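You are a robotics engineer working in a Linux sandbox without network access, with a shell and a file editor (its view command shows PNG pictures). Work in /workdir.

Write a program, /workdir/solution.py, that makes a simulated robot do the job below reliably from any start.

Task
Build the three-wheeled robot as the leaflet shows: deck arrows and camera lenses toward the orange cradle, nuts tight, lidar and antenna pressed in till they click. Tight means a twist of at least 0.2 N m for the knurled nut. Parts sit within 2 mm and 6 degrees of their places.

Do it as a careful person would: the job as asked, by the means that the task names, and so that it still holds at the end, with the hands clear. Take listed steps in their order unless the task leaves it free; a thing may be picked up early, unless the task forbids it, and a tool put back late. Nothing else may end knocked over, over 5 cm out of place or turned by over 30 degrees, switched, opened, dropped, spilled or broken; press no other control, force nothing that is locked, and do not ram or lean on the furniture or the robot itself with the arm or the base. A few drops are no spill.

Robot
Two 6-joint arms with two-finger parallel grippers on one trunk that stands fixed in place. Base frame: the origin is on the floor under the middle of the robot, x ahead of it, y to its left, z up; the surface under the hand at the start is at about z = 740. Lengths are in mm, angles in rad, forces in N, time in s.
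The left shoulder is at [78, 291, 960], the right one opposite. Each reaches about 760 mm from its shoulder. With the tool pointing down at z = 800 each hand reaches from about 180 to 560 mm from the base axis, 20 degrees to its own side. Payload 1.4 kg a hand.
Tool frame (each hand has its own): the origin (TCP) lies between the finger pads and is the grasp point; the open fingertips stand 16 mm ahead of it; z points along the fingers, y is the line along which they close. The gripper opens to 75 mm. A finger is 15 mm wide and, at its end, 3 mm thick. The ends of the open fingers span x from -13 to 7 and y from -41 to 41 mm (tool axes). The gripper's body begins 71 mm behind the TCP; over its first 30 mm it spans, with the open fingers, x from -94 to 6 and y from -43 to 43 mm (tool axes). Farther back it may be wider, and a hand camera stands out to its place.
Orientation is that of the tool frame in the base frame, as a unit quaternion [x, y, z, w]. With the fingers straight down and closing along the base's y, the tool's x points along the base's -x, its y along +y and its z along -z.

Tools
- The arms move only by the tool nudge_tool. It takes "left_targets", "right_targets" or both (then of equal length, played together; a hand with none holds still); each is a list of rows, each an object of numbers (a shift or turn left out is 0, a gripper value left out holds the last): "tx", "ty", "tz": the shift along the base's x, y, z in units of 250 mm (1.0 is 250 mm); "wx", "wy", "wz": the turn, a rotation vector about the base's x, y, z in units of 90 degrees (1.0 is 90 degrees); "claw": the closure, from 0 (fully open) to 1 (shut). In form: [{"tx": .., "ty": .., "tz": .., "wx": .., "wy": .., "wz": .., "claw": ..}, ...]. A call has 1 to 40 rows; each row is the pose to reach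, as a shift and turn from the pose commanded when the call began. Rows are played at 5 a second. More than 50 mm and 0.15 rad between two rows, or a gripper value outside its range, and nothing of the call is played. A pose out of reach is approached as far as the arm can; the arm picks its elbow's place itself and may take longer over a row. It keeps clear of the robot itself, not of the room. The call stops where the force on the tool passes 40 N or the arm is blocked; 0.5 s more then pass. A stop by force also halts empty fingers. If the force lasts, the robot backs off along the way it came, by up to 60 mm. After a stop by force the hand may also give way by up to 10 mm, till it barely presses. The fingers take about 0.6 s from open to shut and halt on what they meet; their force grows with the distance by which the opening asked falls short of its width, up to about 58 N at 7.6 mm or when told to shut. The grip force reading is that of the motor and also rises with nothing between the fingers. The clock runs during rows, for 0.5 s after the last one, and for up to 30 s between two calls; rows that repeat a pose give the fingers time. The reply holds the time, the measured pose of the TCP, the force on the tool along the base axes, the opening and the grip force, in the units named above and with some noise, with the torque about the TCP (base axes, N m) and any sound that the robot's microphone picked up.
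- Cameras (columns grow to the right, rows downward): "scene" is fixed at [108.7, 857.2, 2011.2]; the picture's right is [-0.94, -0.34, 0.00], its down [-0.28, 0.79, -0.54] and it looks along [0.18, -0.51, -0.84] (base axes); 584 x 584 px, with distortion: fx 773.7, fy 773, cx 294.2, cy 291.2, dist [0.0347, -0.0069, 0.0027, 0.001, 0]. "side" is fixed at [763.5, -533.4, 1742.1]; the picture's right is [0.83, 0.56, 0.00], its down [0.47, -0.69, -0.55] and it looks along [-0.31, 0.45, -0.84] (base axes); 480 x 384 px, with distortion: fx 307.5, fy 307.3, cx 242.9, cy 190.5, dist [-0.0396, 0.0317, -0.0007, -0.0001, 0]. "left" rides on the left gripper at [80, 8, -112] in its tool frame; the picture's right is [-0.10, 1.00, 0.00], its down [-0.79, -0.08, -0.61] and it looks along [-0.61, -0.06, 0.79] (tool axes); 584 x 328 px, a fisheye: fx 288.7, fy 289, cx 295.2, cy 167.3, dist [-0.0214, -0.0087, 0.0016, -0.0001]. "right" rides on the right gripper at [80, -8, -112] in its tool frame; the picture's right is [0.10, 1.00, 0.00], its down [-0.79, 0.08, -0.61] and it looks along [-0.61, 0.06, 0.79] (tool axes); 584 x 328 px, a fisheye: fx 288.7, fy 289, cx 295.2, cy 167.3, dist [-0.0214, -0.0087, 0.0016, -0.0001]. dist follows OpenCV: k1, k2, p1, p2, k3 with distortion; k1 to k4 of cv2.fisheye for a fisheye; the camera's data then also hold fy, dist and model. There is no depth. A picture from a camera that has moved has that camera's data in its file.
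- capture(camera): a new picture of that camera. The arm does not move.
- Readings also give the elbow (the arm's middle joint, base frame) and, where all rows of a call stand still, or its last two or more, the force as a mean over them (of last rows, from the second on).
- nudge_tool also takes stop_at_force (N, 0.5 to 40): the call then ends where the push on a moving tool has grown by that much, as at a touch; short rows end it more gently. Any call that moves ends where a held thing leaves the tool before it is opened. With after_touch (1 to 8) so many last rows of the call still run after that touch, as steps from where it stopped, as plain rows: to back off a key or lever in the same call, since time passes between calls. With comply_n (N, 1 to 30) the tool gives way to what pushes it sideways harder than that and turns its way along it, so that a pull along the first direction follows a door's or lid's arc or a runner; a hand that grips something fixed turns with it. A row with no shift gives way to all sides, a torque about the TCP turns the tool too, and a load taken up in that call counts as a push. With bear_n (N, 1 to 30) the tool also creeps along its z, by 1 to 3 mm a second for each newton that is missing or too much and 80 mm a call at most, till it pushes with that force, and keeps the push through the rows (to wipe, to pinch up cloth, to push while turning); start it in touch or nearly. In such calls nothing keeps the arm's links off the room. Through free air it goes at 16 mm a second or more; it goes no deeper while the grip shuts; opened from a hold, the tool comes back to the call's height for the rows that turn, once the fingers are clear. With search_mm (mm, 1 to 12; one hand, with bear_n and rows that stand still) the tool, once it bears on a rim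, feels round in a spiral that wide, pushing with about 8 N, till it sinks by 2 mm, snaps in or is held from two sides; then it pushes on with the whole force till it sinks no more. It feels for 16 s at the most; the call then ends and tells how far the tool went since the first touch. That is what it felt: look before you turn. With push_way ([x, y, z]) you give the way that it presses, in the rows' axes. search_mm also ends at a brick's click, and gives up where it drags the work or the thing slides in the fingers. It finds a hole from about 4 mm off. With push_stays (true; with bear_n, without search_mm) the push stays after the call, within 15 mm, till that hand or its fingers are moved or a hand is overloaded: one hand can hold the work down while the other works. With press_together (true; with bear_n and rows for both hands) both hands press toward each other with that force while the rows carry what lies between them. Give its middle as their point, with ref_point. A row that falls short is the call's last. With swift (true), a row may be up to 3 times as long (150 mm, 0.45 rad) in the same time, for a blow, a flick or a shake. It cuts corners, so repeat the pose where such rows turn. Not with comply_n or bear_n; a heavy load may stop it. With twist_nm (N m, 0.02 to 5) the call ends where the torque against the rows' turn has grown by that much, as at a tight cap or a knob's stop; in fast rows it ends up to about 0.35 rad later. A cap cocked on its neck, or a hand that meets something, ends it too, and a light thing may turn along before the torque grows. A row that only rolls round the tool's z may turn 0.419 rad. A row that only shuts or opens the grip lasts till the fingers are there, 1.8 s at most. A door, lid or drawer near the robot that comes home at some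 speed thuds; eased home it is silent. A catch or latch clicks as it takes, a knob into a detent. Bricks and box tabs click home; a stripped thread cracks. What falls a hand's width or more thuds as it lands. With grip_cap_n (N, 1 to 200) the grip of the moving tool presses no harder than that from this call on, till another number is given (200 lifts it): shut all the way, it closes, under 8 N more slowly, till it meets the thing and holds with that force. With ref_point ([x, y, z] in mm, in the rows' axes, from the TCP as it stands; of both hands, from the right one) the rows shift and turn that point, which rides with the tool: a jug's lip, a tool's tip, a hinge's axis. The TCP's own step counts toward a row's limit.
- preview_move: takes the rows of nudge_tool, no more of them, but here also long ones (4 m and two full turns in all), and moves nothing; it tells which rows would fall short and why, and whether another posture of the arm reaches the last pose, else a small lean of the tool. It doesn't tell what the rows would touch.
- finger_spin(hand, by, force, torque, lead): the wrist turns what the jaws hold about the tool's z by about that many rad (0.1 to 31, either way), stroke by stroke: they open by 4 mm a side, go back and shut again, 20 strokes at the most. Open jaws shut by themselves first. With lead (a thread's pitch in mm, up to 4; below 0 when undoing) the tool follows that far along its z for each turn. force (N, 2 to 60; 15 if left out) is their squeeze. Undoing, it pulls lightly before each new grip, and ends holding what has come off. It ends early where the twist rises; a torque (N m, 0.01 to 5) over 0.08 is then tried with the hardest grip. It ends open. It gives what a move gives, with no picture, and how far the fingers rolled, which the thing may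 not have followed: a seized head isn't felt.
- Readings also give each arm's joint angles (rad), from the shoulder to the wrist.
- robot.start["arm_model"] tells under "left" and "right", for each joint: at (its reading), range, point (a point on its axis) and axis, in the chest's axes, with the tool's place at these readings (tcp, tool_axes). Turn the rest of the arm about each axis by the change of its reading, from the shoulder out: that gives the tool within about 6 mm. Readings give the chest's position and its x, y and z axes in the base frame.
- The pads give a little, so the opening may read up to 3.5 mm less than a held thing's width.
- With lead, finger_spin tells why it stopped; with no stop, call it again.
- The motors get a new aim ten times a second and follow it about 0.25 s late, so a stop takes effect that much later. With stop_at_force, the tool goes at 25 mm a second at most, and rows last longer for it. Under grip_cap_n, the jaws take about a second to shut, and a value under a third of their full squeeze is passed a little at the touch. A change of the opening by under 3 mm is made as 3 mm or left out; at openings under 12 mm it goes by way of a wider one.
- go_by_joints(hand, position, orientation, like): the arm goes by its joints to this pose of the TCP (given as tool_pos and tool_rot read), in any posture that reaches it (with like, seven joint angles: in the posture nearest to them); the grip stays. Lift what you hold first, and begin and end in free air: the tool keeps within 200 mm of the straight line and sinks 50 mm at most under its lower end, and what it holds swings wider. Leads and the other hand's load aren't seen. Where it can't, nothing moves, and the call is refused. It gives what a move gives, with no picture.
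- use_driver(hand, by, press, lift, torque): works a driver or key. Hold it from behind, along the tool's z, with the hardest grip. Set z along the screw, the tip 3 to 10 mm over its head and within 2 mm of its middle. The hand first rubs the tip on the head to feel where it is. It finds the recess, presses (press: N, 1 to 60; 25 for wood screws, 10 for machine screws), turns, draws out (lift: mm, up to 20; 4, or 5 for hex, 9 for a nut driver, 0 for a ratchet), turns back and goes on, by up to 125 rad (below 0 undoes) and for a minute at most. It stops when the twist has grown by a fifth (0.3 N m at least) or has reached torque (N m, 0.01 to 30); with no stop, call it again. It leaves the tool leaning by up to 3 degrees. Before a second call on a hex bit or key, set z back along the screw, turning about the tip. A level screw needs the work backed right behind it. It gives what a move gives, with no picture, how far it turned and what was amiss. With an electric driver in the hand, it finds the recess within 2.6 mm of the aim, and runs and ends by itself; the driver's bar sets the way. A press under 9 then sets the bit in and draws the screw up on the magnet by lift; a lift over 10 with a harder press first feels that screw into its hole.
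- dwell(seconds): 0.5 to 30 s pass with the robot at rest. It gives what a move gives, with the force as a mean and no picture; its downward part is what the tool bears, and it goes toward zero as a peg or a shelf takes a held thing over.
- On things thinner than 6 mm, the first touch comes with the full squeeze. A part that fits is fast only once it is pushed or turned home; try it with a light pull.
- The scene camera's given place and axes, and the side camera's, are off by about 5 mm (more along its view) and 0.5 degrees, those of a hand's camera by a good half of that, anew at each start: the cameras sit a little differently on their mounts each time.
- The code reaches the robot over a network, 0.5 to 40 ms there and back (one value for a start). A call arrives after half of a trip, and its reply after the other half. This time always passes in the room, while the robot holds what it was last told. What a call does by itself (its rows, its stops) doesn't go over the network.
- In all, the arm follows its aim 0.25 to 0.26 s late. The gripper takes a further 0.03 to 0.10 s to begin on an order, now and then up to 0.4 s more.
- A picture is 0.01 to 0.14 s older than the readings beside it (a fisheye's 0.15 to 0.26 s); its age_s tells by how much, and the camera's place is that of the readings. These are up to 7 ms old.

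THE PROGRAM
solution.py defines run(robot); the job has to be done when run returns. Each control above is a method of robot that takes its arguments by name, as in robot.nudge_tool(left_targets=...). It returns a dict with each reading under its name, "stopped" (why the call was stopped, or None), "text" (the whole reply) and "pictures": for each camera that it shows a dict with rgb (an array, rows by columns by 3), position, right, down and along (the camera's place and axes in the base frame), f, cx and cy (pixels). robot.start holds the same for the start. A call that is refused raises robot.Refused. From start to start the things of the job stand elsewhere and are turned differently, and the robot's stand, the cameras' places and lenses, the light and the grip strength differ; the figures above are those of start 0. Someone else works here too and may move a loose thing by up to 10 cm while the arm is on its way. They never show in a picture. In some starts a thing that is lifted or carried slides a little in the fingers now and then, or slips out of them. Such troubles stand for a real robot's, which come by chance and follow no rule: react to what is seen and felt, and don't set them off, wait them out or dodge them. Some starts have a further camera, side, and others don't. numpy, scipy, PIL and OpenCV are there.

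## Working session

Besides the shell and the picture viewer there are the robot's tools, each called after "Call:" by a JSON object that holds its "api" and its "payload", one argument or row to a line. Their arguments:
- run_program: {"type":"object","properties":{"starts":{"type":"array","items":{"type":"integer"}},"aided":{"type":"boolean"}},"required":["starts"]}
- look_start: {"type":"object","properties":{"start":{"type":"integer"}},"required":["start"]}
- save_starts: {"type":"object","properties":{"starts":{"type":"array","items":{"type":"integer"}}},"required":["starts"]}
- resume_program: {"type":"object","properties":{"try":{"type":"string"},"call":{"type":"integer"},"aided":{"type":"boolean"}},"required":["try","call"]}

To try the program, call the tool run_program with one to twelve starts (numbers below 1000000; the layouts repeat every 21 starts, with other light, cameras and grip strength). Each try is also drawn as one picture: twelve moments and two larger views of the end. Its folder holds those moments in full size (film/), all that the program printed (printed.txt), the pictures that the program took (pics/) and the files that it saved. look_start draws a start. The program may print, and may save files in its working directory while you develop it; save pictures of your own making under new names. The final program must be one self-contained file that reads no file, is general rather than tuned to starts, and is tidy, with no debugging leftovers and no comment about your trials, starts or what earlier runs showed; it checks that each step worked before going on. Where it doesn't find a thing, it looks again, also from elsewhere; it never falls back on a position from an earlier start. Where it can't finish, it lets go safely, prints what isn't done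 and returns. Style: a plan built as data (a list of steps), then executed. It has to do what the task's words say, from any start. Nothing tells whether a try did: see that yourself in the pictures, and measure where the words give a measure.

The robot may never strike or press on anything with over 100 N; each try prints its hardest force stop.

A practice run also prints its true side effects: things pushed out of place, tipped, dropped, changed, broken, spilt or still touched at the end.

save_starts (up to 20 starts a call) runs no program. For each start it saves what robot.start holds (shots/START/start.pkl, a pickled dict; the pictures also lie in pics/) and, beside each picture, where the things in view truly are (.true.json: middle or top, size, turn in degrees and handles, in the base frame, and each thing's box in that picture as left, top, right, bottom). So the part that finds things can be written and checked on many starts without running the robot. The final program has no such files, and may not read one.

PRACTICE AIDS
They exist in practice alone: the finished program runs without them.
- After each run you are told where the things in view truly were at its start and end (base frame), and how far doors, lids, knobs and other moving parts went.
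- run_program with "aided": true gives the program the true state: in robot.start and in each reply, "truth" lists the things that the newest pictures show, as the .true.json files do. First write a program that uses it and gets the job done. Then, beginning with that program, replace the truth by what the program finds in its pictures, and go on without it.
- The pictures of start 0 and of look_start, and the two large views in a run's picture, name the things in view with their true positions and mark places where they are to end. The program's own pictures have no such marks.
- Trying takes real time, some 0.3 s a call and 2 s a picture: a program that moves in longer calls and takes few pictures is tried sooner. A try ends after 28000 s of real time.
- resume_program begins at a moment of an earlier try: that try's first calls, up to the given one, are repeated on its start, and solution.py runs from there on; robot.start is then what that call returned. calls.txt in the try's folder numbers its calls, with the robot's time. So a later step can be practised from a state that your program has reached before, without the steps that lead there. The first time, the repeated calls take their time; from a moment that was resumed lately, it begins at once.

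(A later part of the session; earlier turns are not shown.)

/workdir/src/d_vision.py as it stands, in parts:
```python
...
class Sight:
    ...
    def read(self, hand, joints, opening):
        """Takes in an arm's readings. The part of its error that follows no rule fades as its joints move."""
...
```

View /workdir/tmp/a.png

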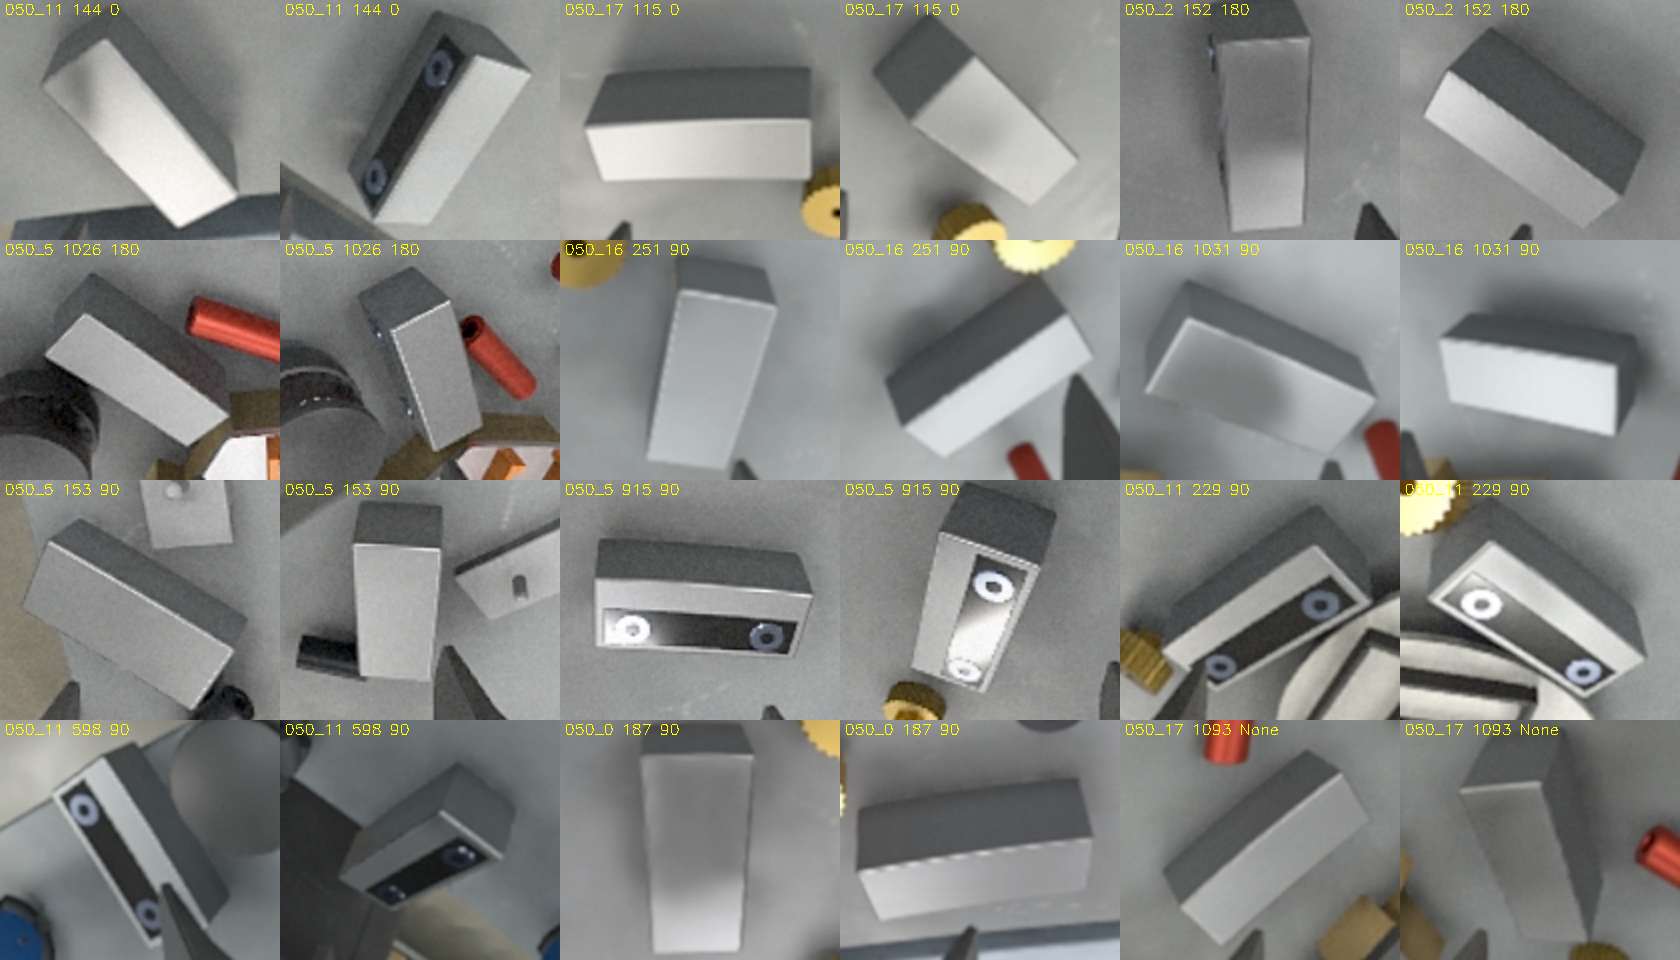

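```bash
cd /workdir; ls -d runs/04[0-8]* | wc -l; cat runs/04[0-8]*/printed.txt | grep -a "Trying again" | sort | uniq -c | sort -rn | head -40; for d in runs/04[5-8]*; do n=$(grep -ac "Trying again" $d/printed.txt); [ $n -gt 0 ] && echo $d $(grep -a "Trying again" $d/printed.txt | uniq -c | cut -c1-80 | sed 's/Trying again: the//' | head -5 | tr '\n' ';' | tr -s ' '); done
```

```text
76
     26 Trying again: the fingers catch on something beside the nut.
     18 Trying again: the drive unit does not sit right.
     16 Trying again: the fingers do not hold the stereo camera as meant.
     14 Trying again: the fingers do not get down beside the nut.
     13 Trying again: the right arm does not reach that far.
     10 Trying again: the left arm was stopped: stopped in row 6 (left hand): the held thing left the tool; the commanded pose is now the measured one.
      7 Trying again: the left arm was stopped: stopped in row 4 (left hand): the held thing left the tool; the commanded pose is now the measured one.
      6 Trying again: the left arm does not reach that far.
      6 Trying again: the fingers do not hold the drive unit as meant.
      6 Trying again: the fingers do not get down beside the long spacer.
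      6 Trying again: no hand gets hold of the computer.
      5 Trying again: the stereo camera does not go into its seat.
      5 Trying again: the right arm was stopped: right hand out of reach, approached as far as the arm can.
      5 Trying again: the left arm was stopped: stopped in row 10 (left hand): the held thing left the tool; the commanded pose is now the measured one.
      5 Trying again: the fingers do not get down beside the battery.
      5 Trying again: no grasp takes the long spacer to its place.
      4 Trying again: the fingers do not hold the antenna as meant.
      4 Trying again: the fingers do not get down beside the computer.
      3 Trying again: the right arm was stopped: stopped in row 9 (right hand): the held thing left the tool; the commanded pose is now the measured one.
      3 Trying again: the right arm was stopped: stopped in row 12 (right hand): the held thing left the tool; the commanded pose is now the measured one.
      3 Trying again: the left arm was stopped: stopped in row 11 (left hand): the held thing left the tool; the commanded pose is now the measured one.
      3 Trying again: the fingers do not hold the computer as meant.
      3 Trying again: the fingers do not get down beside the antenna.
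      3 Trying again: the drive unit was not to be seen.
      3 Trying again: the antenna does not sit right.
      2 Trying again: the upper deck does not sit right.
      2 Trying again: the nut is not on its stud.
      2 Trying again: the nut does not get tight.
      2 Trying again: the left arm was stopped: stopped in row 9 (left hand): the held thing left the tool; the commanded pose is now the measured one.
      2 Trying again: the left arm was stopped: stopped in row 7 (left hand): the held thing left the tool; the commanded pose is now the measured one.
      2 Trying again: the left arm was stopped: stopped in row 5 (left hand): the held thing left the tool; the commanded pose is now the measured one.
      2 Trying again: the left arm was stopped: stopped in row 3 (left hand): the held thing left the tool; the commanded pose is now the measured one.
      2 Trying again: the left arm was stopped: stopped in row 1 (left hand): the held thing left the tool; the commanded pose is now the measured one.
      2 Trying again: the fingers do not hold the lidar as meant.
      2 Trying again: the fingers do not get down beside the short spacer.
      2 Trying again: the fingers do not get down beside the lidar.
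      2 Trying again: no hand gets hold of the battery.
      1 Trying again: the right arm was stopped: stopped in row 7 (right hand): the held thing left the tool; the commanded pose is now the measured one.
      1 Trying again: the right arm was stopped: stopped in row 6 (right hand): the held thing left the tool; the commanded pose is now the measured one.
      1 Trying again: the right arm was stopped: stopped in row 4 (right hand): the force on the tool passed its limit at 40 N (the readings are from after the stop); the commanded pose is now the measured one.
runs/045_start280 1 left arm was stopped: stopped in row 10 (left hand): t;
runs/045_start282 1 fingers catch on something beside the nut.;
runs/045_start283 2 stereo camera does not go into its seat.; 1 right arm was stopped: stopped in row 9 (right hand): ;
runs/045_start286 1 fingers do not get down beside the stereo camera.;
runs/045_start288 2 left arm was stopped: stopped in row 6 (left hand): th;
runs/045_start291 1 left arm was stopped: stopped in row 7 (left hand): th;
runs/046_start302 1 fingers do not hold the drive unit as meant.;
runs/046_start310 1 right arm was stopped: stopped in row 6 (right hand): ; 1 right arm was stopped: stopped in row 12 (right hand):;
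runs/046_start311 1 right arm was stopped: right hand out of reach, approa;
runs/046_start314 1 left arm was stopped: stopped in row 5 (left hand): th; 1 left arm was stopped: stopped in row 11 (left hand): t; 1 upper deck does not sit right.;
runs/047_start316 1 nut does not get tight.; 1 fingers do not get down beside the lidar.;
runs/047_start320 3 fingers do not get down beside the battery.;
runs/047_start322 16 fingers do not hold the stereo camera as meant.;
runs/047_start324 1 fingers do not get down beside the nut.; 1 fingers do not hold the antenna as meant.;
runs/047_start325 1 left arm was stopped: stopped in row 9 (left hand): th; 1 left arm was stopped: stopped in row 5 (left hand): th; 2 drive unit does not sit right.; 1 drive unit was not to be seen.; 11 drive unit does not sit right.;
runs/047_start326 1 left arm was stopped: stopped in row 10 (left hand): t;
runs/047_start328 1 left arm was stopped: stopped in row 10 (left hand): t;
runs/047_start334 1 fingers do not get down beside the short spacer.; 1 nut does not get tight.;
runs/048_start339 1 antenna does not sit right.;
runs/048_start346 1 fingers do not get down beside the battery.; 1 battery does not sit right.; 1 long spacer does not sit right.;
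```

```bash
cd /workdir; python - <<'EOF'
import glob,re,collections
C=collections.Counter(); N=0; D=collections.Counter()
for d in sorted(glob.glob('runs/0[34]*')):
    try: L=open(d+'/notes.txt').read().split('\n')
    except: continue
    step=None; N+=any('STEP 18' in l for l in L)
    for l in L:
        if '=== STEP' in l: step=l.split()[-1]
        if 'TROUBLE' in l and ('left the tool' in l or 'slipped' in l): C[step]+=1
        if '] relocate' in l: D[step, re.findall(r"\['[^]]*\]",l)[0]]+=1
print(N,C); print(D.most_common(40))
EOF
cat runs/047_start322/printed.txt | head -30; grep -a "" runs/047_start322/calls.txt | wc -l
```

```text
Trying again: the fingers do not hold the stereo camera as meant.
Trying again: the fingers do not hold the stereo camera as meant.
Trying again: the fingers do not hold the stereo camera as meant.
Trying again: the fingers do not hold the stereo camera as meant.
Trying again: the fingers do not hold the stereo camera as meant.
Trying again: the fingers do not hold the stereo camera as meant.
Trying again: the fingers do not hold the stereo camera as meant.
Trying again: the fingers do not hold the stereo camera as meant.
Trying again: the fingers do not hold the stereo camera as meant.
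Trying again: the fingers do not hold the stereo camera as meant.
Trying again: the fingers do not hold the stereo camera as meant.
Trying again: the fingers do not hold the stereo camera as meant.
Trying again: the fingers do not hold the stereo camera as meant.
Trying again: the fingers do not hold the stereo camera as meant.
Trying again: the fingers do not hold the stereo camera as meant.
Trying again: the fingers do not hold the stereo camera as meant.
Giving up: the stereo camera could not be fitted.
Not fitted: stereo camera
1505Traceback (most recent call last):
  File "<stdin>", line 10, in <module>
IndexError: list index out of range
```

```bash
cd /workdir; python - <<'EOF'
import glob,re,collections
C=collections.Counter(); N=0; D=collections.Counter()
for d in sorted(glob.glob('runs/0[34]*')):
    try: L=open(d+'/notes.txt').read().split('\n')
    except: continue
    step=None; N+=any('STEP 18' in l for l in L)
    for l in L:
        if '=== STEP' in l: step=l.split()[-1]
        if 'TROUBLE' in l and ('left the tool' in l or 'slipped' in l): C[step]+=1
        if '] relocate' in l: D[step, l.split('relocate')[1].split(']')[0]]+=1
print(N,C); print(D.most_common(40))
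EOF
cat src/f_arm.py
```

```text
38 Counter({'nut': 31, 'drive': 5, 'battery': 3, 'computer': 2, 'stereo': 2, '13': 1, 'long': 1})
[((None, ' (computer) ([676.86 500.83 740.88'), 1), ((None, ' (computer) ([642.2  505.29 740.93'), 1), ((None, ' (computer) ([641.57 505.44 741.3 '), 1), ((None, ' (stereo) ([ 733.29 -318.88  737.4 '), 1), ((None, ' (stereo) ([ 732.78 -319.27  737.43'), 1), ((None, ' (stereo) ([ 734.36 -317.8   736.87'), 1), (('13', ' (nut) ([588.66  79.17 862.56'), 1), ((None, ' (computer) ([641.86 541.33 740.71'), 1), ((None, ' (stereo) ([ 707.69 -334.37  737.66'), 1), (('14', ' (lidar) ([ 442.13 -321.29  739.54'), 1), (('14', ' (nut) ([480.02 133.53 797.28'), 1), (('14', ' (nut) ([473.   138.46 769.71'), 1), (('antenna', ' (antenna) ([ 514.52 -407.47  754.02'), 1), (('drive', ' (drive) ([391.66 441.05 770.96'), 1), (('drive', ' (drive) ([399.99 548.19 812.82'), 1), (('short', ' (short) ([602.37  82.22 866.17'), 1), (('short', ' (short) ([502.92 141.81 785.12'), 1), (('short', ' (short) ([569.07 269.91 758.77'), 1), (('short', ' (upper lower short) ([ 576.92 -154.07  750.84'), 1), (('short', ' (lower battery) ([628.39 334.05 754.88'), 1), (('short', ' (lower battery) ([622.8  336.05 754.35'), 1), (('short', ' (lower) ([627.93 336.53 752.81'), 1), (('short', ' (lower) ([628.05 335.74 753.66'), 1), (('drive', ' (drive) ([391.68 441.01 771.04'), 1), (('drive', ' (drive) ([394.81  -1.82 761.66'), 1), (('short', ' (short) ([589.69  75.74 779.73'), 1), (('short', ' (stereo) ([ 397.43 -169.79  739.08'), 1), (('stereo', ' (stereo) ([ 396.76 -173.79  739.09'), 1), (('drive', ' (drive) ([ 433.99 -463.77  762.  '), 1), (('battery', ' (battery) ([410.16 313.28 739.62'), 1), (('computer', ' (computer) ([690.82 421.94 740.2 '), 1), (('drive', ' (drive) ([414.4   -8.89 762.29'),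 1), (('drive', ' (drive) ([406.87 -17.61 758.15'), 1), (('drive', ' (drive) ([430.39 -32.78 808.6 '), 1), (('drive', ' (nut) ([437.22 -73.17 739.  '), 1), (('drive', ' (drive) ([ 460.67 -457.42  761.55'), 1), (('drive', ' (drive) ([400.33 -61.06 763.09'), 1), (('drive', ' (drive) ([395.73  -0.06 762.61'), 1), (('drive', ' (drive) ([390.87  -1.36 756.61'), 1), (('drive', ' (drive) ([389.73   0.2  763.64'), 1)]
# ---------------------------------------------------------------- moving the arms

OPEN, SHUT = 75.0, 1.0
BEND = radians(14)  # The most by which the elbow follows in one row.
STIFFNESS = np.array([80.0, 80, 80, 10, 10, 10])
# How far the joints trail their aims: against their motion, then for each N m of load against their motion and at rest.
DRAG = radians([0.36, 0.29, 0.2, 0.78, 0.78, 0.78])
LOADED_DRAG = radians([0, 0.14, 0.18, 0.55, 1.1, 0])
DROOP = radians([0, -0.03, -0.05, -0.27, -0.86, 0])
SCATTER = radians([0.06, 0.15, 0.12, 0.15, 0.12, 0.12])


class Trouble(Exception):
    """Something did not go as meant; the step may be tried again."""


def backed(tools, distance):
    """The tool poses drawn back as nearly straight up as the open fingers can without sweeping sideways."""
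    closing = tools[..., :3, 1]
    return pose(at=distance * unit(UP - closing * closing[..., 2:])) @ tools


class Friction:
    """Learns how far an arm's joints trail their aims: factors on drag and droop, and the weight in the hand."""

    def __init__(self, hand):
        self.hand, self.factors = hand, np.r_[np.ones(12), 0]
        self.cov = np.diag(np.repeat([0.15, 0.5, 0], [6, 6, 1]) ** 2)

    def terms(self, joints, ways):
        load, lift = gravity_load(self.hand, joints), jacobian(self.hand, joints, tool_at(self.hand, joints)[:3, 3])[2]
        return np.c_[np.diag(ways * (DRAG + LOADED_DRAG * abs(load))), np.diag(DROOP * load), lift / 1000 / STIFFNESS]

    def lag(self, joints, ways=0):
        return self.terms(joints, ways) @ self.factors

    def weigh(self, weight):
        self.factors[-1], self.cov[-1], self.cov[:, -1] = weight, 0, 0
        self.cov[-1, -1] = (0.5 * weight) ** 2

    def learn(self, joints, ways, lag):
        """Takes in the lags after a slow move. Folding the arm hardly moves the tool, and is followed loosely."""
        moved, folding = ways != 0, radians([0, 0.35, -0.8, 0.65, 0, 0])
        terms = self.terms(joints, ways)[moved]
        noise = (np.diag(1.7 * SCATTER) ** 2 + np.outer(folding, folding))[moved][:, moved]
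        surprise = np.clip(lag[moved] - terms @ self.factors, -0.025, 0.025)
        gain = self.cov @ terms.T @ np.linalg.inv(terms @ self.cov @ terms.T + noise)
        self.factors += gain @ surprise
        self.cov += np.diag(np.repeat([0.015, 0.05, 0], [6, 6, 1]) ** 2) - gain @ terms @ self.cov


class Arm:
    """Drives one arm by its joints. Friction makes each joint trail its aim, so the aim leads by as much."""

    def __init__(self, rig, hand):
        self.rig, self.sight, self.hand = rig, rig.sight, hand
        self.aim, self.friction, self.stopped = self.reading, Friction(hand), False

    @property
    def reading(self):
        return self.sight.postures[self.hand].joints

    @property
    def joints(self):
        return self.sight.joints(self.hand)

    @property
    def tool(self):
        return self.sight.tool(self.hand)

    @property
    def opening(self):
        return self.sight.openings[self.hand]

    @property
    def load(self):
        return next((body for body in self.sight.bodies if body.hand == self.hand), None)

    def read(self, name):
        return self.rig.reply[f"{self.hand}_{name}"]

    def joints_for(self, tools):
        return joints_for(self.hand, inverse(self.sight.stand(self.hand)) @ tools, self.sight.longer(self.hand))

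    def tool_at(self, joints):
        return self.sight.stand(self.hand) @ tool_at(self.hand, joints, self.sight.longer(self.hand))

    def jacobian(self, point):
        stand, longer = self.sight.stand(self.hand), self.sight.longer(self.hand)
        return twist_axes(stand) @ jacobian(self.hand, self.joints, carry(inverse(stand), point), longer)

    def give(self, point):
        """How far the aims have to lead for each newton with which this point is to push down."""
        return -self.jacobian(point)[2] / 1000 / STIFFNESS

    def outward(self, point):
        return unit((point - arm_base(self.hand)) * (1, 1, 0))

    def room(self, joints):
        """How far each joint is from its limits, the elbow also from full stretch."""
        read = joints - self.sight.belief.values[self.hand, "zero"]
        room = np.minimum(np.minimum(read, joints) - JOINT_LOW, JOINT_HIGH - np.maximum(read, joints))
        room[..., 2] = np.minimum(room[..., 2], read[..., 2] - 0.42)
        return room

    def strain(self, joints):
        """A cost for postures near the joints' limits or at full stretch; infinite beyond."""
        room = self.room(joints)
        cost = (np.maximum(0.3 - room, 0) ** 2).sum(-1) * 15
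        return np.where((room > 0.07).all(-1), cost, np.inf)

    def balls(self, joints, opening=None, loaded=True):
        """The balls of hand, load and arm at these postures."""
        local = hand_balls(self.hand, self.opening if opening is None else opening)
        if loaded and self.load:
            shape = self.load.shape
            skin = carry(self.sight.belief.values[self.load], shape.skin[:int(20 + 2 * shape.radius)])
            local = np.vstack([local, np.c_[skin, np.full(len(skin), 3)]])
        links = link_balls(self.hand, joints)
        links[..., :3] = carry(self.sight.stand(self.hand), links[..., :3])
        return np.concatenate([placed(self.tool_at(joints), local), links], -2)

    def play(self, rows, openings, **options):
        """Plays rows of aims, and the openings given by row. A stop puts the aims of both arms where the arms are."""
        rows = np.clip(rows, np.maximum(JOINT_LOW + 0.01, (-9, -9, 0.33, -9, -9, -9)), JOINT_HIGH - 0.01)
        for first in range(0, len(rows), 40):
            start, targets = tool_at(self.hand, self.aim), []
            for row, self.aim in enumerate(rows[first:first + 40], first):
                twist = twist_between(start, tool_at(self.hand, self.aim)) / np.repeat([250, np.pi / 2], 3)
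                targets.append(dict(zip(("tx", "ty", "tz", "wx", "wy", "wz"), twist.tolist())))
                if openings.get(row) is not None:
                    targets[-1]["claw"] = float(np.clip(1 - openings[row] / OPEN, 0, 1))
            reply = self.rig.take_in(self.rig.robot.nudge_tool(**{self.hand + "_targets": targets}, **options))
            short = [key for key in reply if "out of reach" in key]
            if reply["stopped"] or short:
                trailing = 0 if reply["stopped"] else self.sight.postures[self.hand].factors[self.hand, "play"]
                other = self.rig.other(self)
                self.aim, self.stopped = self.reading + self.friction.lag(self.joints, trailing), True
                other.aim, other.stopped = other.reading if reply["stopped"] else other.aim, True
                raise Trouble(f"the {self.hand} arm was stopped: {reply['stopped'] or short[0]}")

    def send(self, aims, pace=47, opening=None):
        """Plays these aims at this pace, in mm a row. The fingers move from half way on."""
        rows, last = [], self.aim
        for aim in aims:
            tools = tool_at(self.hand, np.linspace(last, aim, 9))
            speed = 8 * norm([twist_between(a, b).reshape(2, 3) for a, b in zip(tools, tools[1:])], axis=2).max(0)
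            count = int(max(speed[0] / pace, speed[1] / min(0.14, pace / 150), abs(aim - last)[2] / BEND)) + 1
            rows += list(np.linspace(last, aim, count + 1)[1:])
            last = aim
        rows += [last] * (pace > 20)
        self.play(rows, {max(len(rows) - 2, 0) // 2: opening})

    def lead(self, path):
        """Aims that take the true joints along the path, and the way that each joint goes last."""
        play = self.sight.postures[self.hand].factors[self.hand, "play"]
        last, lag, ways, aims = self.joints, self.aim - self.reading, np.zeros(6), []
        for goal in path:
            moving = abs(goal - last) > 2e-4
            ways, play = (np.where(moving, np.sign(goal - last), old) for old in (ways, play))
            wanted = np.where(moving, self.friction.lag(goal, ways), lag)
            if not aims:
                turning = np.where(moving, self.friction.lag(last, ways), lag) - lag
                aims += [self.aim + 0.85 * turning] * bool((abs(turning) > 0.007).any())
            aims.append(goal - self.sight.joint_error(self.sight.factors(self.hand, goal, play)) + wanted)
            last, lag = goal, wanted
        return aims, ways

    def follow(self, path, pace=47, touching=False, opening=None, push=0):
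        """Moves the true joints along the path; slowly in free air, this also teaches how much they trail."""
        before, (aims, ways) = self.reading, self.lead(path)
        self.send(np.array(aims + aims[-1:]) + push, pace, opening)
        if pace <= 20 and not touching:
            self.friction.learn(self.joints, ways * ((self.reading - before) * ways > 0.002), self.aim - self.reading)

    def swing(self, path, opening):
        """Sets the fingers and goes along the path at a posture a row, aiming wide of the bends that the arm cuts."""
        aims = self.lead([*(path[1:-1] - 0.55 * np.diff(path, 2, axis=0)), path[-1]])[0]
        self.play([*aims, aims[-1]], {0: opening}, swift=True)

    def line(self, goal, step=12):
        """Joint angles along the straight way to this pose of the tool."""
        start = self.tool
        twist = twist_between(start, goal)
        count = int(max(norm(twist[:3]) / step, norm(twist[3:]) / 0.1)) + 1
        path = self.joints_for(np.array([twisted(start, twist * (k + 1) / count) for k in range(count)]))
        if not np.isfinite(path).all():
            raise Trouble(f"the {self.hand} arm does not reach that far")
        return path

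    def rise(self, height, pace=20):
        """Draws the hand back by this much, or as far as it reaches."""
        path = self.joints_for((shift(z=np.linspace(0, height, 8)[1:]) @ self.tool) if self.load
                               else np.array([backed(self.tool, part * height / 7) for part in range(1, 8)]))
        reached = (self.room(path) > 0.03).all(1)
        by_shoulder = [] if reached.all() else [self.joints - (0, height / 500, 0, 0, 0, 0)]
        self.follow([*path[reached], *by_shoulder], pace)

    def settle(self, goal, weights, tries, touching=False, usable=range(6)):
        """Brings the tool so near the goal that the weighted twist is under 1, moving as few joints as will do."""
        for _ in range(tries):
            miss = weights @ twist_between(self.tool, goal)
            if norm(miss) < 1:
                return True
            slopes = weights @ self.jacobian(self.tool[:3, 3])
            choices = []
            subsets = (itertools.combinations(usable, count + 1) for count in range(len(usable)))
            for chosen in map(list, itertools.chain(*subsets)):
                step, part = np.zeros(6), slopes[:, chosen]
                step[chosen] = np.linalg.solve(part.T @ part + 30 * np.eye(len(chosen)), part.T @ miss)
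                choices.append((norm(miss - slopes @ step) ** 2 + norm(part * SCATTER[chosen]) ** 2, step))
            self.follow([self.joints + min(choices, key=lambda choice: choice[0])[1]], 10, touching)
        return norm(weights @ twist_between(self.tool, goal)) < 1

    def relax(self):
        """Puts each aim in the middle of its joint's dead band, so that the hand stays put when it lets go."""
        self.send([self.reading + self.friction.lag(self.joints)], pace=15)

    def reset(self):
        """Makes the aim known again after a stop, by sending the arm to where it is."""
        if self.stopped:
            robot, aim = self.rig.robot, self.reading
            place, rotation, angles = (list(self.read(name)) for name in ("tool_pos", "tool_rot", "joint angles"))
            with suppress(robot.Refused):
                self.rig.take_in(robot.go_by_joints(hand=self.hand, position=place, orientation=rotation, like=angles))
                self.aim, self.stopped = aim, False

    def grip(self, opening):
        self.play([self.aim] * 2, {0: opening})


class Rig:
    """The robot: its readings, its cameras and its two arms."""

    def __init__(self, robot):
        self.robot, self.sight, self.clicks, self.floor = robot, Sight(), 0, BENCH + 140
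        self.troubles = Trouble, robot.Refused, ValueError, LookupError
        self.take_in(robot.start)
        self.arms = {hand: Arm(self, hand) for hand in HANDS}
        self.fixed_cameras = [camera for camera in ("scene", "side") if camera in robot.start["pictures"]]

    def take_in(self, reply):
        """Reads the joints, made finer by the tool's pose, which is rounded less."""
        for hand in HANDS:
            read, side = reply[hand + "_joint angles"], SIDE[hand]
            joints = np.array([side * read[0], read[1], read[3], read[4], side * (read[5] - np.pi / 2), side * read[6]])
            tool = pose(Rotation.from_quat(reply[hand + "_tool_rot"]).as_matrix(), reply[hand + "_tool_pos"])
            weights = 1 / np.repeat([0.14, 0.001], 3)
            slopes = jacobian(hand, joints, tool[:3, 3]) * weights[:, None]
            miss = twist_between(tool_at(hand, joints), tool) * weights
            joints += np.linalg.solve(slopes.T @ slopes + np.eye(6) / 0.0004 ** 2, slopes.T @ miss)
            self.sight.read(hand, joints, reply[hand + "_gripper_width"])
        self.reply, self.still = reply, False
        self.clicks += "snap" in reply["text"] or "click" in reply["text"]
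        if (extra := [line for line in reply["text"].split("\n") if not line.startswith(("left_", "right_", "chest", "t:", "stops so far", "left joints", "right joints"))]): note("TEXT", extra)  #dbg
        return reply

    def rest(self):
        """Lets the joints come to rest."""
        if not self.still:
            self.take_in(self.robot.dwell(seconds=0.5))
            self.still = True

    def capture(self, camera):
        self.rest()
        return self.sight.take(camera, self.robot.capture(camera=camera)["pictures"][camera])

    def other(self, arm):
        return next(other for other in self.arms.values() if other is not arm)
```

```bash
cd /workdir; python - <<'EOF'
import glob,re,collections
for d in sorted(glob.glob('runs/04*')):
    try: L=open(d+'/notes.txt').read().split('\n')
    except: continue
    step=None; out=[]
    for l in L:
        if '=== STEP' in l: step=l.split()[-1]
        if 'TROUBLE' in l and ('left the tool' in l or 'slipped' in l): out.append(step+l.split()[0])
    if out: print(d,out)
EOF
for d in runs/045_start2{80,83,88,91} runs/046_start31{0,4} runs/047_start32{5,6,8}; do echo $d $(wc -l < $d/calls.txt); ls $d | tr '\n' ' ' | cut -c1-100; echo; done; head -5 runs/047_start326/calls.txt | cut -c1-300; grep -a -i "stop" runs/047_start326/calls.txt | cut -c1-200 | head
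```

```text
runs/041_start219 ['nut[961', 'nut[985']
runs/041_start225 ['long[575']
runs/041_start229 ['drive[127', 'battery[603']
runs/041_start230 ['nut[1221', 'nut[1235', 'nut[1248']
runs/042_start253 ['nut[797', 'nut[917', 'nut[970', 'nut[985']
runs/042_start256 ['nut[834', 'nut[853']
runs/042_start261 ['drive[155', 'nut[1364', 'nut[1413', 'nut[1604', 'nut[1628', 'nut[1653']
runs/042_start262 ['nut[963', 'nut[981', 'nut[1002', 'nut[1056']
runs/042_start265 ['nut[986', 'nut[1050', 'nut[1370']
runs/042_start267 ['drive[197', 'battery[665']
runs/042_start271 ['nut[661', 'nut[676']
runs/042_start272 ['nut[987', 'nut[1004', 'nut[1166']
runs/045_start280 ['computer[434']
runs/045_start283 ['stereo[1458']
runs/045_start288 ['nut[857', 'nut[886']
runs/045_start291 ['computer[423']
runs/046_start310 ['nut[652', 'stereo[1068']
runs/046_start314 ['drive[113', 'battery[428']
runs/045_start280 1253
calls.txt film.png notes.txt printed.txt solution.py state_103.bin state_1171.bin state_1213.bin sta

runs/045_start283 1593
calls.txt film.png notes.txt printed.txt solution.py state_1141.bin state_1186.bin state_201.bin sta

runs/045_start288 1297
calls.txt film.png notes.txt printed.txt solution.py state_116.bin state_1209.bin state_1254.bin sta

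runs/045_start291 1164
calls.txt film.png notes.txt printed.txt solution.py state_1080.bin state_1122.bin state_160.bin sta

runs/046_start310 1147
calls.txt film.png notes.txt printed.txt solution.py state_1011.bin state_1052.bin state_161.bin sta

runs/046_start314 1321
calls.txt film.png notes.txt printed.txt solution.py state_1165.bin state_1207.bin state_61.bin stat

runs/047_start325 1352
calls.txt film.png printed.txt solution.py 

runs/047_start326 1124
calls.txt film.png printed.txt solution.py 

runs/047_start328 1267
calls.txt film.png printed.txt solution.py 

1 3.7 s nudge_tool
2 4.7 s dwell
3 4.7 s capture
4 7.3 s nudge_tool
5 8.3 s dwell
```

```bash
cd /workdir; for p in 045_start280:434 045_start283:1458 045_start288:857 045_start288:886 045_start291:423 046_start310:652 046_start310:1068 046_start314:113 046_start314:428; do d=${p%:*}; n=${p#*:}; echo "## $p"; grep -av "   fit\|TEXT\|candidate\|checkpoint" runs/$d/notes.txt | grep -a -B2 -A4 "^\[$n .*TROUBLE" | cut -c1-150; done
```

```text
## 045_start280:434
[431 873s] pick miss [-0.13  1.95  0.93 -0.36 -0.02  0.2 ] above 19.40 opening 67.20
[433 875s] gripped 54.80 55.20 51.00
[434 878s] TROUBLE the left arm was stopped: stopped in row 10 (left hand): the held thing left the tool; the commanded pose is now the measured one 
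[438 881s] relocate (computer) ([438.75 303.05 786.23])
[444 890s] found computer [438.32 294.12 745.06]
[444 891s] plan computer direct 5.45 best 5.45 pick 1.06 seat 2.29
[444 891s] move left 55.20 True [ 475.42 -118.7   804.89] [  5.84  27.7  149.53 -45.4   18.76  14.15] [-54.63  54.96  69.59  19.32 -39.34 -41.27]
## 045_start283:1458
[1455 5203s] pick miss [-0.06  0.35  0.35  0.08 -0.1  -0.19] above 18.85 opening 38.60
[1457 5205s] gripped 23.30 22.60 49.30
[1458 5207s] TROUBLE the right arm was stopped: stopped in row 9 (right hand): the held thing left the tool; the commanded pose is now the measured on
[1462 5209s] relocate (stereo) ([372.21   1.68 785.18])
[1469 5220s] found stereo [369.52   6.55 740.15]
[1472 5224s] face -1.00 -0.12 0.69 [-149.23    5.95  158.03]
[1472 5225s] plan stereo direct 5.63 best 5.63 pick 2.55 seat 0.53
## 045_start288:857
[855 2592s]   swing 36.00 h -0.65 M (-0.01 0.11 0.17) 26.50 15.40 lag [ 0.42 -1.84  0.9  -2.6   1.06  1.88] off [-4.49  1.25  0.4 ]
[856 2599s]   swing 72.00 h -0.74 M (-0.07 -0.02 0.11) 26.20 14.30 lag [ 0.38  1.58 -1.59  1.25  1.05  1.96] off [ 0.23 -0.41  0.32]
[857 2608s] TROUBLE the left arm was stopped: stopped in row 6 (left hand): the held thing left the tool; the commanded pose is now the measured one 
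[862 2617s] stroke cost 1.16 start [0.34 0.34 0.33] whole [1.65 0.45 0.36 0.36 0.36 0.36 0.43 1.25] 4.80
[862 2617s] stroke left 105.00 lift 0.00 lean 45.00 ((-31.00 52.00 58.00 45.00 -38.00 -52.00) (-15.00 52.00 59.00 43.00 38.00 51.00))
[870 2626s] pick miss [ 2.28 -0.41  0.57 -0.21  0.04 -0.08] above 17.30 opening 39.20
[871 2632s]   swing 0.00 h 0.07 M (-0.04 -0.02 -0.11) 36.30 0.30 lag [-0.43  1.85 -1.9   1.68 -1.14 -1.38] off [ 1.1   0.42 -0.7 ]
## 045_start288:886
[884 2695s]   swing 36.00 h -0.19 M (-0.01 0.10 0.15) 26.50 15.10 lag [ 0.42 -1.9   0.77 -1.53  1.3   1.79] off [-1.52  0.98  1.39]
[885 2702s]   swing 72.00 h -0.28 M (-0.05 -0.02 0.10) 26.00 14.40 lag [ 0.49  1.59 -1.55  1.43  1.18  2.07] off [ 1.06 -0.83  0.72]
[886 2711s] TROUBLE the left arm was stopped: stopped in row 6 (left hand): the held thing left the tool; the commanded pose is now the measured one 
[891 2719s] stroke cost 1.63 start [0.34 0.34 0.34] whole [2.32 2.24 2.24 2.24 2.23 2.3  3.05] 4.77
[891 2719s] stroke left 90.00 lift 0.00 lean 45.00 ((-30.00 44.00 73.00 28.00 -29.00 -35.00) (-15.00 52.00 59.00 43.00 38.00 51.00))
[901 2729s] pick miss [ 2.8   0.03  0.95 -0.18  0.17 -0.06] above 17.77 opening 39.20
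[904 2733s]   swing 0.00 h 0.15 M (-0.03 0.00 -0.09) 36.30 0.10 lag [-0.33  1.7  -1.63  1.32 -1.17 -1.16] off [-0.12 -0.66  0.51]
## 045_start291:423
[420 826s] pick miss [-1.23  1.88 -0.21 -0.51 -0.06  0.24] above 21.76 opening 49.00
[422 828s] gripped 33.10 33.00 52.80
[423 830s] TROUBLE the left arm was stopped: stopped in row 7 (left hand): the held thing left the tool; the commanded pose is now the measured one 
[428 835s] relocate (computer) ([720.67 275.53 774.67])
[434 844s] found computer [718.15 276.54 741.4 ]
[434 846s] plan computer direct inf best 7.73 pick 2.68 seat 2.07
[434 846s] move left 33.00 False [310.5    8.63 740.  ] [ 5.18 72.28 55.39  8.26 29.68 26.45] [-36.1   30.95 147.61 -43.35  30.4   25.55]
## 046_start310:652
[649 1448s] pick miss [ 1.54  0.7   0.23  0.07 -0.33  0.21] above 18.80 opening 42.20
[651 1450s] gripped 25.30 26.20 56.60
[652 1452s] TROUBLE the right arm was stopped: stopped in row 6 (right hand): the held thing left the tool; the commanded pose is now the measured one
[657 1456s] relocate (nut) ([ 308.34 -230.86  769.79])
[663 1465s] found nut ([ 311.06 -230.31  739.21])
[663 1466s] plan nut direct 3.02 best 3.02 pick 2.38 seat 1.62
[663 1466s] move right 26.20 True [490.64 -23.79 864.57] [ 10.6   13.15 155.76 -13.48 -17.23 -33.77] [33.28 39.12 77.83 34.3   0.98  2.97]
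## 046_start310:1068
[1064 3143s] gripped 65.00 65.10 56.40
[1067 3147s]   see (0.88) 0.88 0.87
[1068 3150s] TROUBLE the right arm was stopped: stopped in row 12 (right hand): the held thing left the tool; the commanded pose is now the measured o
[1072 3152s] relocate (stereo) ([ 347.84 -461.37  791.35])
[1078 3159s] found stereo ([ 315.61 -427.83  749.21])
[1081 3162s] face 1.00 1.83 0.69 [159.03  22.73 164.74]
[1081 3163s] plan stereo direct inf best 7.20 pick 2.17 seat 1.88
## 046_start314:113
[112 262s]   see (0.78) 1.26 0.76
[112 262s]   see (0.78) 1.60 0.75
[113 264s] TROUBLE the left arm was stopped: stopped in row 5 (left hand): the held thing left the tool; the commanded pose is now the measured one 
[117 268s] relocate (drive) ([423.33 106.31 778.85])
[123 275s] found drive ([428.16 109.58 761.75])
[123 275s] plan drive direct 9.19 best 9.19 pick 1.01 seat 6.41
[123 275s] move right 54.00 True [615.9  -34.72 785.  ] [ 56.25  58.94  71.28  28.25  23.97 -30.43] [  17.72   64.03   61.01   25.14  -29.69 -101.73]
## 046_start314:428
[425 812s] pick miss [ 1.71  0.77  0.68 -0.18  0.22 -0.25] above 29.49 opening 51.30
[427 814s] gripped 35.30 35.30 57.00
[428 817s] TROUBLE the left arm was stopped: stopped in row 11 (left hand): the held thing left the tool; the commanded pose is now the measured one 
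[433 821s] relocate (battery) ([730.2  417.92 800.59])
[439 830s] found battery ([722.14 416.94 741.4 ])
[439 832s] plan battery direct 29.46 best 10.45 pick 1.71 seat 3.06
[439 832s] move left 35.30 False [410.99 106.17 740.  ] [14.9  74.68 49.93  7.44 23.72 21.61] [-15.31  34.55 131.73 -19.15  43.36  46.05]
```

```bash
cd /workdir; python - <<'EOF'
import glob,re,collections
for d in sorted(glob.glob('runs/04[5-8]*')):
    try: L=open(d+'/notes.txt').read().split('\n')
    except: continue
    step=None; out=collections.defaultdict(list)
    for l in L:
        if '=== STEP' in l: step=l.split()[-1]
        if step in('battery','computer','stereo'):
            w=l.split()
            v=re.findall(r'-?\d+\.\d*',l)
            if len(w)>2 and w[2] in('centre','pressed'): out[step].append(w[2][0]+v[2])
            if len(w)>2 and w[2]=='verify': out[step].append('v'+v[3]+'/'+v[10])
            if len(w)>2 and w[2]=='face': out['face'].append(v[1])
    print(d[5:],' | '.join(k[:3]+' '+' '.join(v) for k,v in out.items()))
EOF
```

```text
045_start274 com c0.53 v0.48/0.52 | bat c-2.4 p0.84 v0.48/0.52 | fac -0.17 | ste c-0.52 v1.01/1.05
045_start275 com c-0.58 v-0.11/-0.03 | bat c-2.43 p0.12 v-0.08/-0.29 | fac -0.15 | ste c0.56 v0.75/0.79
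045_start277 com c0.18 v0.49/0.47 | bat c-3.12 p-0.21 v-0.34/-0.46 | fac -0.13 | ste c0.37 v0.76/0.77
045_start278 com c0.18 v0.29/0.29 | bat c-2.82 p0.38 v0.15/0.01 | fac -0.13 | ste c0.85 v1.21/2.22 v1.09/1.19
045_start280 com c0.97 v0.41/0.53 | bat c-0.16 v-0.14/-0.13 | fac -0.15 | ste c0.41 v0.96/1.07
045_start282 com c0.21 v0.42/0.5 | bat c-2.67 p0.37 v0.28/0.28 | fac 0.94 | ste c-0.13 v0.63/0.67
045_start283 com c0.29 v-0.02/0.01 | bat c-3.04 p0.01 v-0.16/-0.25 | fac -0.16 -0.16 -0.12 | ste c-11.23 p-8.2 p-4.69 p-6.13 v0./-1.13 v-0.24/-0.28 v-0.16/0.2
045_start286 com c-0.17 v0.42/0.56 | bat c-3.26 p-0.18 v-0.15/-0.4 | fac -0.14 -0.15 -0.06 | ste c-0.13 v0.87/0.91
045_start288 com c0.02 v0.17/0.23 | bat c-2.65 p0.1 v-0.15/-0.41 | fac 0.81 | ste c0.21 v0.54/0.57
045_start291 com c0.31 v0.11/0.04 | bat c-3.11 p-0.26 v-0.34/-0.59 | fac -0.13 | ste c0.51 v0.81/0.89
046_start294 com c-0.34 v0.39/0.39 | bat c-2.76 p0.19 v-0.23/-0.46 | fac -0.13 | ste c-0.25 v0.37/0.38
046_start297 com c0.69 v0.18/0.18 | bat c-1.47 p0.31 v-0.18/-0.43 | fac 0.94 | ste c0.12 v0.32/0.37
046_start300 com c0.24 v0.48/0.57 | bat c-2.58 p-0.3 v-0.61/-0.9 | fac -0.10 | ste c-0.34 v0.43/0.58
046_start302 com c-0.12 v0.71/0.91 | bat c-2.98 p0.56 v-0.24/-0.6 | fac 0.87 | ste c0.18 v0.71/0.74
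046_start306 com c-0.75 v0.64/1.05 | bat c-2.35 p-0.38 v-0.73/-1.76 | fac 0.88 | ste c-0.02 v0.41/0.46
046_start308 com c-0.76 v0.48/0.57 | bat c-2.74 p0.06 v-0.08/-0.45 | fac 1.19 | ste c0.51 v0.76/0.78
046_start310 com c0.38 v0.27/0.29 | bat c-2.17 p0.19 v-0.4/-0.82 | fac -0.16 1.83 | ste c-0.18 v0.31/0.35
046_start311 com c-0.36 v0.56/0.93 | bat c-0.36 v-0.44/-0.47 | fac 0.80 | ste c-0.15 v0.23/0.19
046_start314 com c-0.19 v0.29/0.4 | bat c-2.95 p0.45 v0.18/0.12 | fac -0.13 | ste c-4.78 p1.47 v0.38/0.36
048_start316 com c-0.88 v0.33/0.4 | bat c-0.99 v-0.65/-0.7 | fac -0.14 | ste c0.17 v0.75/0.79
048_start320 com c-0.12 v0.36/0.44 | bat c-0.23 v-0.05/-0.05 | fac -0.14 | ste c0.5 v0.48/0.52
048_start322 com c0.13 v-0.11/-0.11 | bat c-3.06 p0.03 v-0.22/-0.37 | fac -0.13 0.02 -0.14 | ste c0.47 v1.04/1.08
048_start325 com c0.39 v0.21/0.24 | bat c-2.79 p-0.33 v-0.76/-0.95 | fac -0.16 | ste c-1.35 p-0.83 v0.43/0.48
048_start330 com c-0.15 v0.53/0.55 | bat c-2.96 p-0.3 v-0.49/-0.75 | fac -0.10 | ste c-0.2 v0.3/0.32
048_start333 com c-0.11 v0.45/0.56 | bat c-2.23 p-0.27 v-0.46/-0.52 | fac -0.13 | ste c0.43 v0.75/0.85
048_start334 com c0.25 v0.49/0.53 | bat c-1.87 p-0.35 v-0.92/-2.02 | fac 0.92 | ste c-0.06 v0.32/0.35
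048_start339 com c0.35 v0.19/0.2 | bat c-1.39 p0.17 v-0.48/-0.99 | fac 1.03 | ste c-0.05 v0.3/0.35
048_start343 com c0.03 v0.19/0.14 | bat c-3.31 p0.14 v0.14/0.08 | fac -0.11 | ste c0.12 v0.58/0.65
048_start346 com c0.38 v0.2/0.21 | bat c-7.57 p-4.38 p-0.86 v0./-6.52 v0./-7.16 v0./-6.2 c-2.75 p-0.93 v-1.28/-1.38 | fac -0.13 | ste c0.32 v0.53/0.33
```

```bash
cd /workdir; sed -n 60,152p src/g_space.py; cat tmp/ed.py; cat tmp/p2.py
```

```text
            gaps[near] = np.minimum(gaps[near], trunk.min(1) - 12)
        return gaps

    def route(self, goal, opening=None, wanted=22):
        """Joint angles from here to the goal, straight or by way of higher postures."""
        arm, random = self.arm, self.arm.sight.random
        start = arm.joints
        ends = self.clearance(np.array([start, goal]), opening)

        def raised(joints, height):
            higher = arm.joints_for(shift(z=height) @ arm.tool_at(joints))
            return higher if np.isfinite(arm.strain(higher)) else joints - (0, height / 450, 0, 0, 0, 0)

        def drawn_in(joints, share):
            return joints + share * (np.r_[joints[0], PARKED[arm.hand][1:4], joints[4:]] - joints)

        ways = [[], *([raised(start, a), raised(goal, b)] for a, b in
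                      ((50, 50), (100, 50), (50, 100), (100, 100), (160, 100), (100, 160), (160, 160), (220, 220)))]
        ways += [[raised(start, height), drawn_in(start, share), drawn_in(goal, share), raised(goal, height)]
                 for share in (0.6, 1) for height in (50, 120)]
        ways += [[start + (aside, -0.1, 0, 0, 0, 0), drawn_in(start, 0.7) + (aside, 0, 0, 0, 0, 0), raised(goal, 100)]
                 for aside in (-0.25, 0.25)]
        ways += [[raised(start, random.uniform(0, 120)),
                  drawn_in((start + goal) / 2, random.random()) + random.normal(0, 0.3, 6),
                  raised(goal, random.uniform(0, 120))] for _ in range(25)]
        best, best_lack = None, np.inf
        for way in ways:
            if way and not np.isfinite(arm.strain(np.array(way))[1:-1]).all():
                continue
            corners = np.array([start, *way, goal])
            counts = (abs(np.diff(corners, axis=0)) @ (550, 550, 400, 250, 170, 110) / 25).astype(int) + 1
            path = np.vstack([np.linspace(a, b, n + 1)[1:] for a, b, n in zip(corners, corners[1:], counts)])
            places = arm.tool_at(np.vstack([start, path]))[:, :3, 3]
            run = np.cumsum(norm(np.diff(places, axis=0), axis=1))
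            needed = np.minimum(wanted, np.minimum(ends[0] + 0.25 * run, ends[1] + 0.25 * (run[-1] - run)) - 2)
            lack = (needed - self.clearance(path, opening)).max()
            if lack < best_lack:
                best, best_lack = corners[1:], lack
            if lack <= 0:
                break
        if best_lack > 0.45 * wanted:
            raise Trouble(f"the {arm.hand} arm finds no way")
        return best

    def viewpoint(self, target, near, far, slope, unlike=(), roll=None, wanted=24):
        """A posture whose camera sees the target from about this slope, and from another side than these directions."""
        arm, count = self.arm, 4000
        low, high = np.array([(-25, -25, -45, -100, 19, -16), (25, 62, 45, 100, 29, 16)])
        heading, tilt, side, rolled, up, across = radians(arm.sight.random.uniform(low, high, (count, 6))).T
        heading += np.arctan2(*(target - arm_base(arm.hand))[1::-1])
        tools = turn("z", heading) @ turn("y", np.pi - tilt) @ turn("x", side) @ turn("z", rolled)
        ways = (tools @ turn("y", -up) @ turn("x", across))[:, :3, 2]
        distance = arm.sight.random.uniform(near, far, count)
        tools[:, :3, 3] = target - ways * distance[:, None] - tools[:, :3, :3] @ (80, -8 * SIDE[arm.hand], -112)
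        postures = arm.joints_for(tools)
        cost = (arm.strain(postures) + distance / 120 + 0.2 * norm(postures - arm.joints, axis=1)
                + ((np.arcsin(-ways[:, 2]) - radians(slope)) / 0.35) ** 2)
        cost += sum(3 * (ways @ other) ** 2 for other in unlike)
        cost += 0 if roll is None else 4 * (postures[:, 5] - roll) ** 2
        order, best, least = np.argsort(cost)[:np.isfinite(cost).sum()], None, np.inf
        for first in range(0, min(len(order), 1200), 60):
            chunk = order[first:first + 60]
            if cost[chunk[0]] > least:
                break
            lines = target - ways[chunk, None] * np.linspace(45, distance[chunk], 14).T[..., None]
            hidden = self.gaps(np.concatenate([lines, np.full(lines.shape[:2] + (1,), 6)], -1), BENCH).min(1) < 0
            total = np.where(self.clearance(postures[chunk]) > wanted, cost[chunk] + 4 * hidden, np.inf)
            if total.min() < least:
                best, least = chunk[total.argmin()], total.min()
        if best is None:
            raise Trouble(f"the {arm.hand} hand finds no place to look from")
        return postures[best]


def park(arm):
    arm.reset()
    if abs(arm.joints - PARKED[arm.hand]).max() > 0.1:
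        arm.follow(Space.beside(arm).route(PARKED[arm.hand]))


def travel(arm, goal, opening=None):
    """Takes the arm to this posture; the other one makes way if need be."""
    if not np.isfinite(goal).all():
        raise Trouble(f"the {arm.hand} arm does not reach that far")
    arm.reset()
    other, path, widest = arm.rig.other(arm), None, max(arm.opening, opening or 0)
    if Space.beside(other, goal[None]).clearance(other.joints[None])[0] > 20:
        with suppress(Trouble):
            path = Space.beside(arm).route(goal, widest)
    if path is None:
        park(other)
        path = Space.beside(arm).route(goal, widest)
    arm.follow(path, opening=opening)
def sub(f,a,b):
    f='/workdir/src/'+f if '/' not in f else f
    s=open(f).read(); assert s.count(a)==1,(f,s.count(a),a); open(f,'w').write(s.replace(a,b))
def between(f,a,b,new):
    f='/workdir/src/'+f if '/' not in f else f
    s=open(f).read(); i=s.index(a); j=s.index(b,i) if b else len(s); open(f,'w').write(s[:i]+new+s[j:])
import sys,re
exec(open('/workdir/dev/dv.py').read()); ECHO=False
P=None; Y=lambda a:turn('y',radians(a)); X=lambda a:turn('x',radians(a))
cases={'s':[('stereo',18,Y(90)),('stereo',18,Y(-90)),('stereo',18,Y(180))],'b':[('battery',8,Y(90)),('battery',8,Y(180)),('computer',7,Y(90)),('computer',7,Y(180))],'n':[('nut',13,X(180)),('nut',13,X(90)),('lidar',17,X(180)),('lidar',17,X(90))]}
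for kind,k,T in sum((cases[c] for c in sys.argv[1]),[]):
    res=[]
    for s in (322,325,334):
      run=f'048_{s}'; cp=int(re.search(rf'\[(\d+) \d+s\] === STEP {k} ',open(rundir(run)+'/notes.txt').read())[1]); eyes=state(run,cp); S=eyes.sight
      if P is None: B=P=Builder(eyes)
      B.eyes,B.rig,B.sight,B.planner.rig,B.planner.sight=eyes,eyes.rig,S,eyes.rig,S
      b=B.candidates(PLAN[k])[0]; spots,_=B.planner.spots(b)
      for j in range(2):
        f=turn('z',S.random.uniform(0,6.3))@T; f[:2,3]=spots[S.random.integers(len(spots)),0,:2,3]; f[2,3]=-Search.lift(kind,f[None])[0]; S.belief.values[b]=f; t=time.time(); seq=''
        for n in range(5):
            m=B.planner.plan(b,*B.seat_frames(PLAN[k]),PLAN[k].entry+14,0)
            seq+='-' if not m else f"{m.width:.0f}{'F' if m.final else 'u' if m.target[2,2]>.7 else 's'}"
            if not m or m.final or m.target[2,2]>.7: break
            S.belief.values[b]=m.target
        res.append(seq)
    print(kind,T[2,:3].round(),res,flush=True)
```

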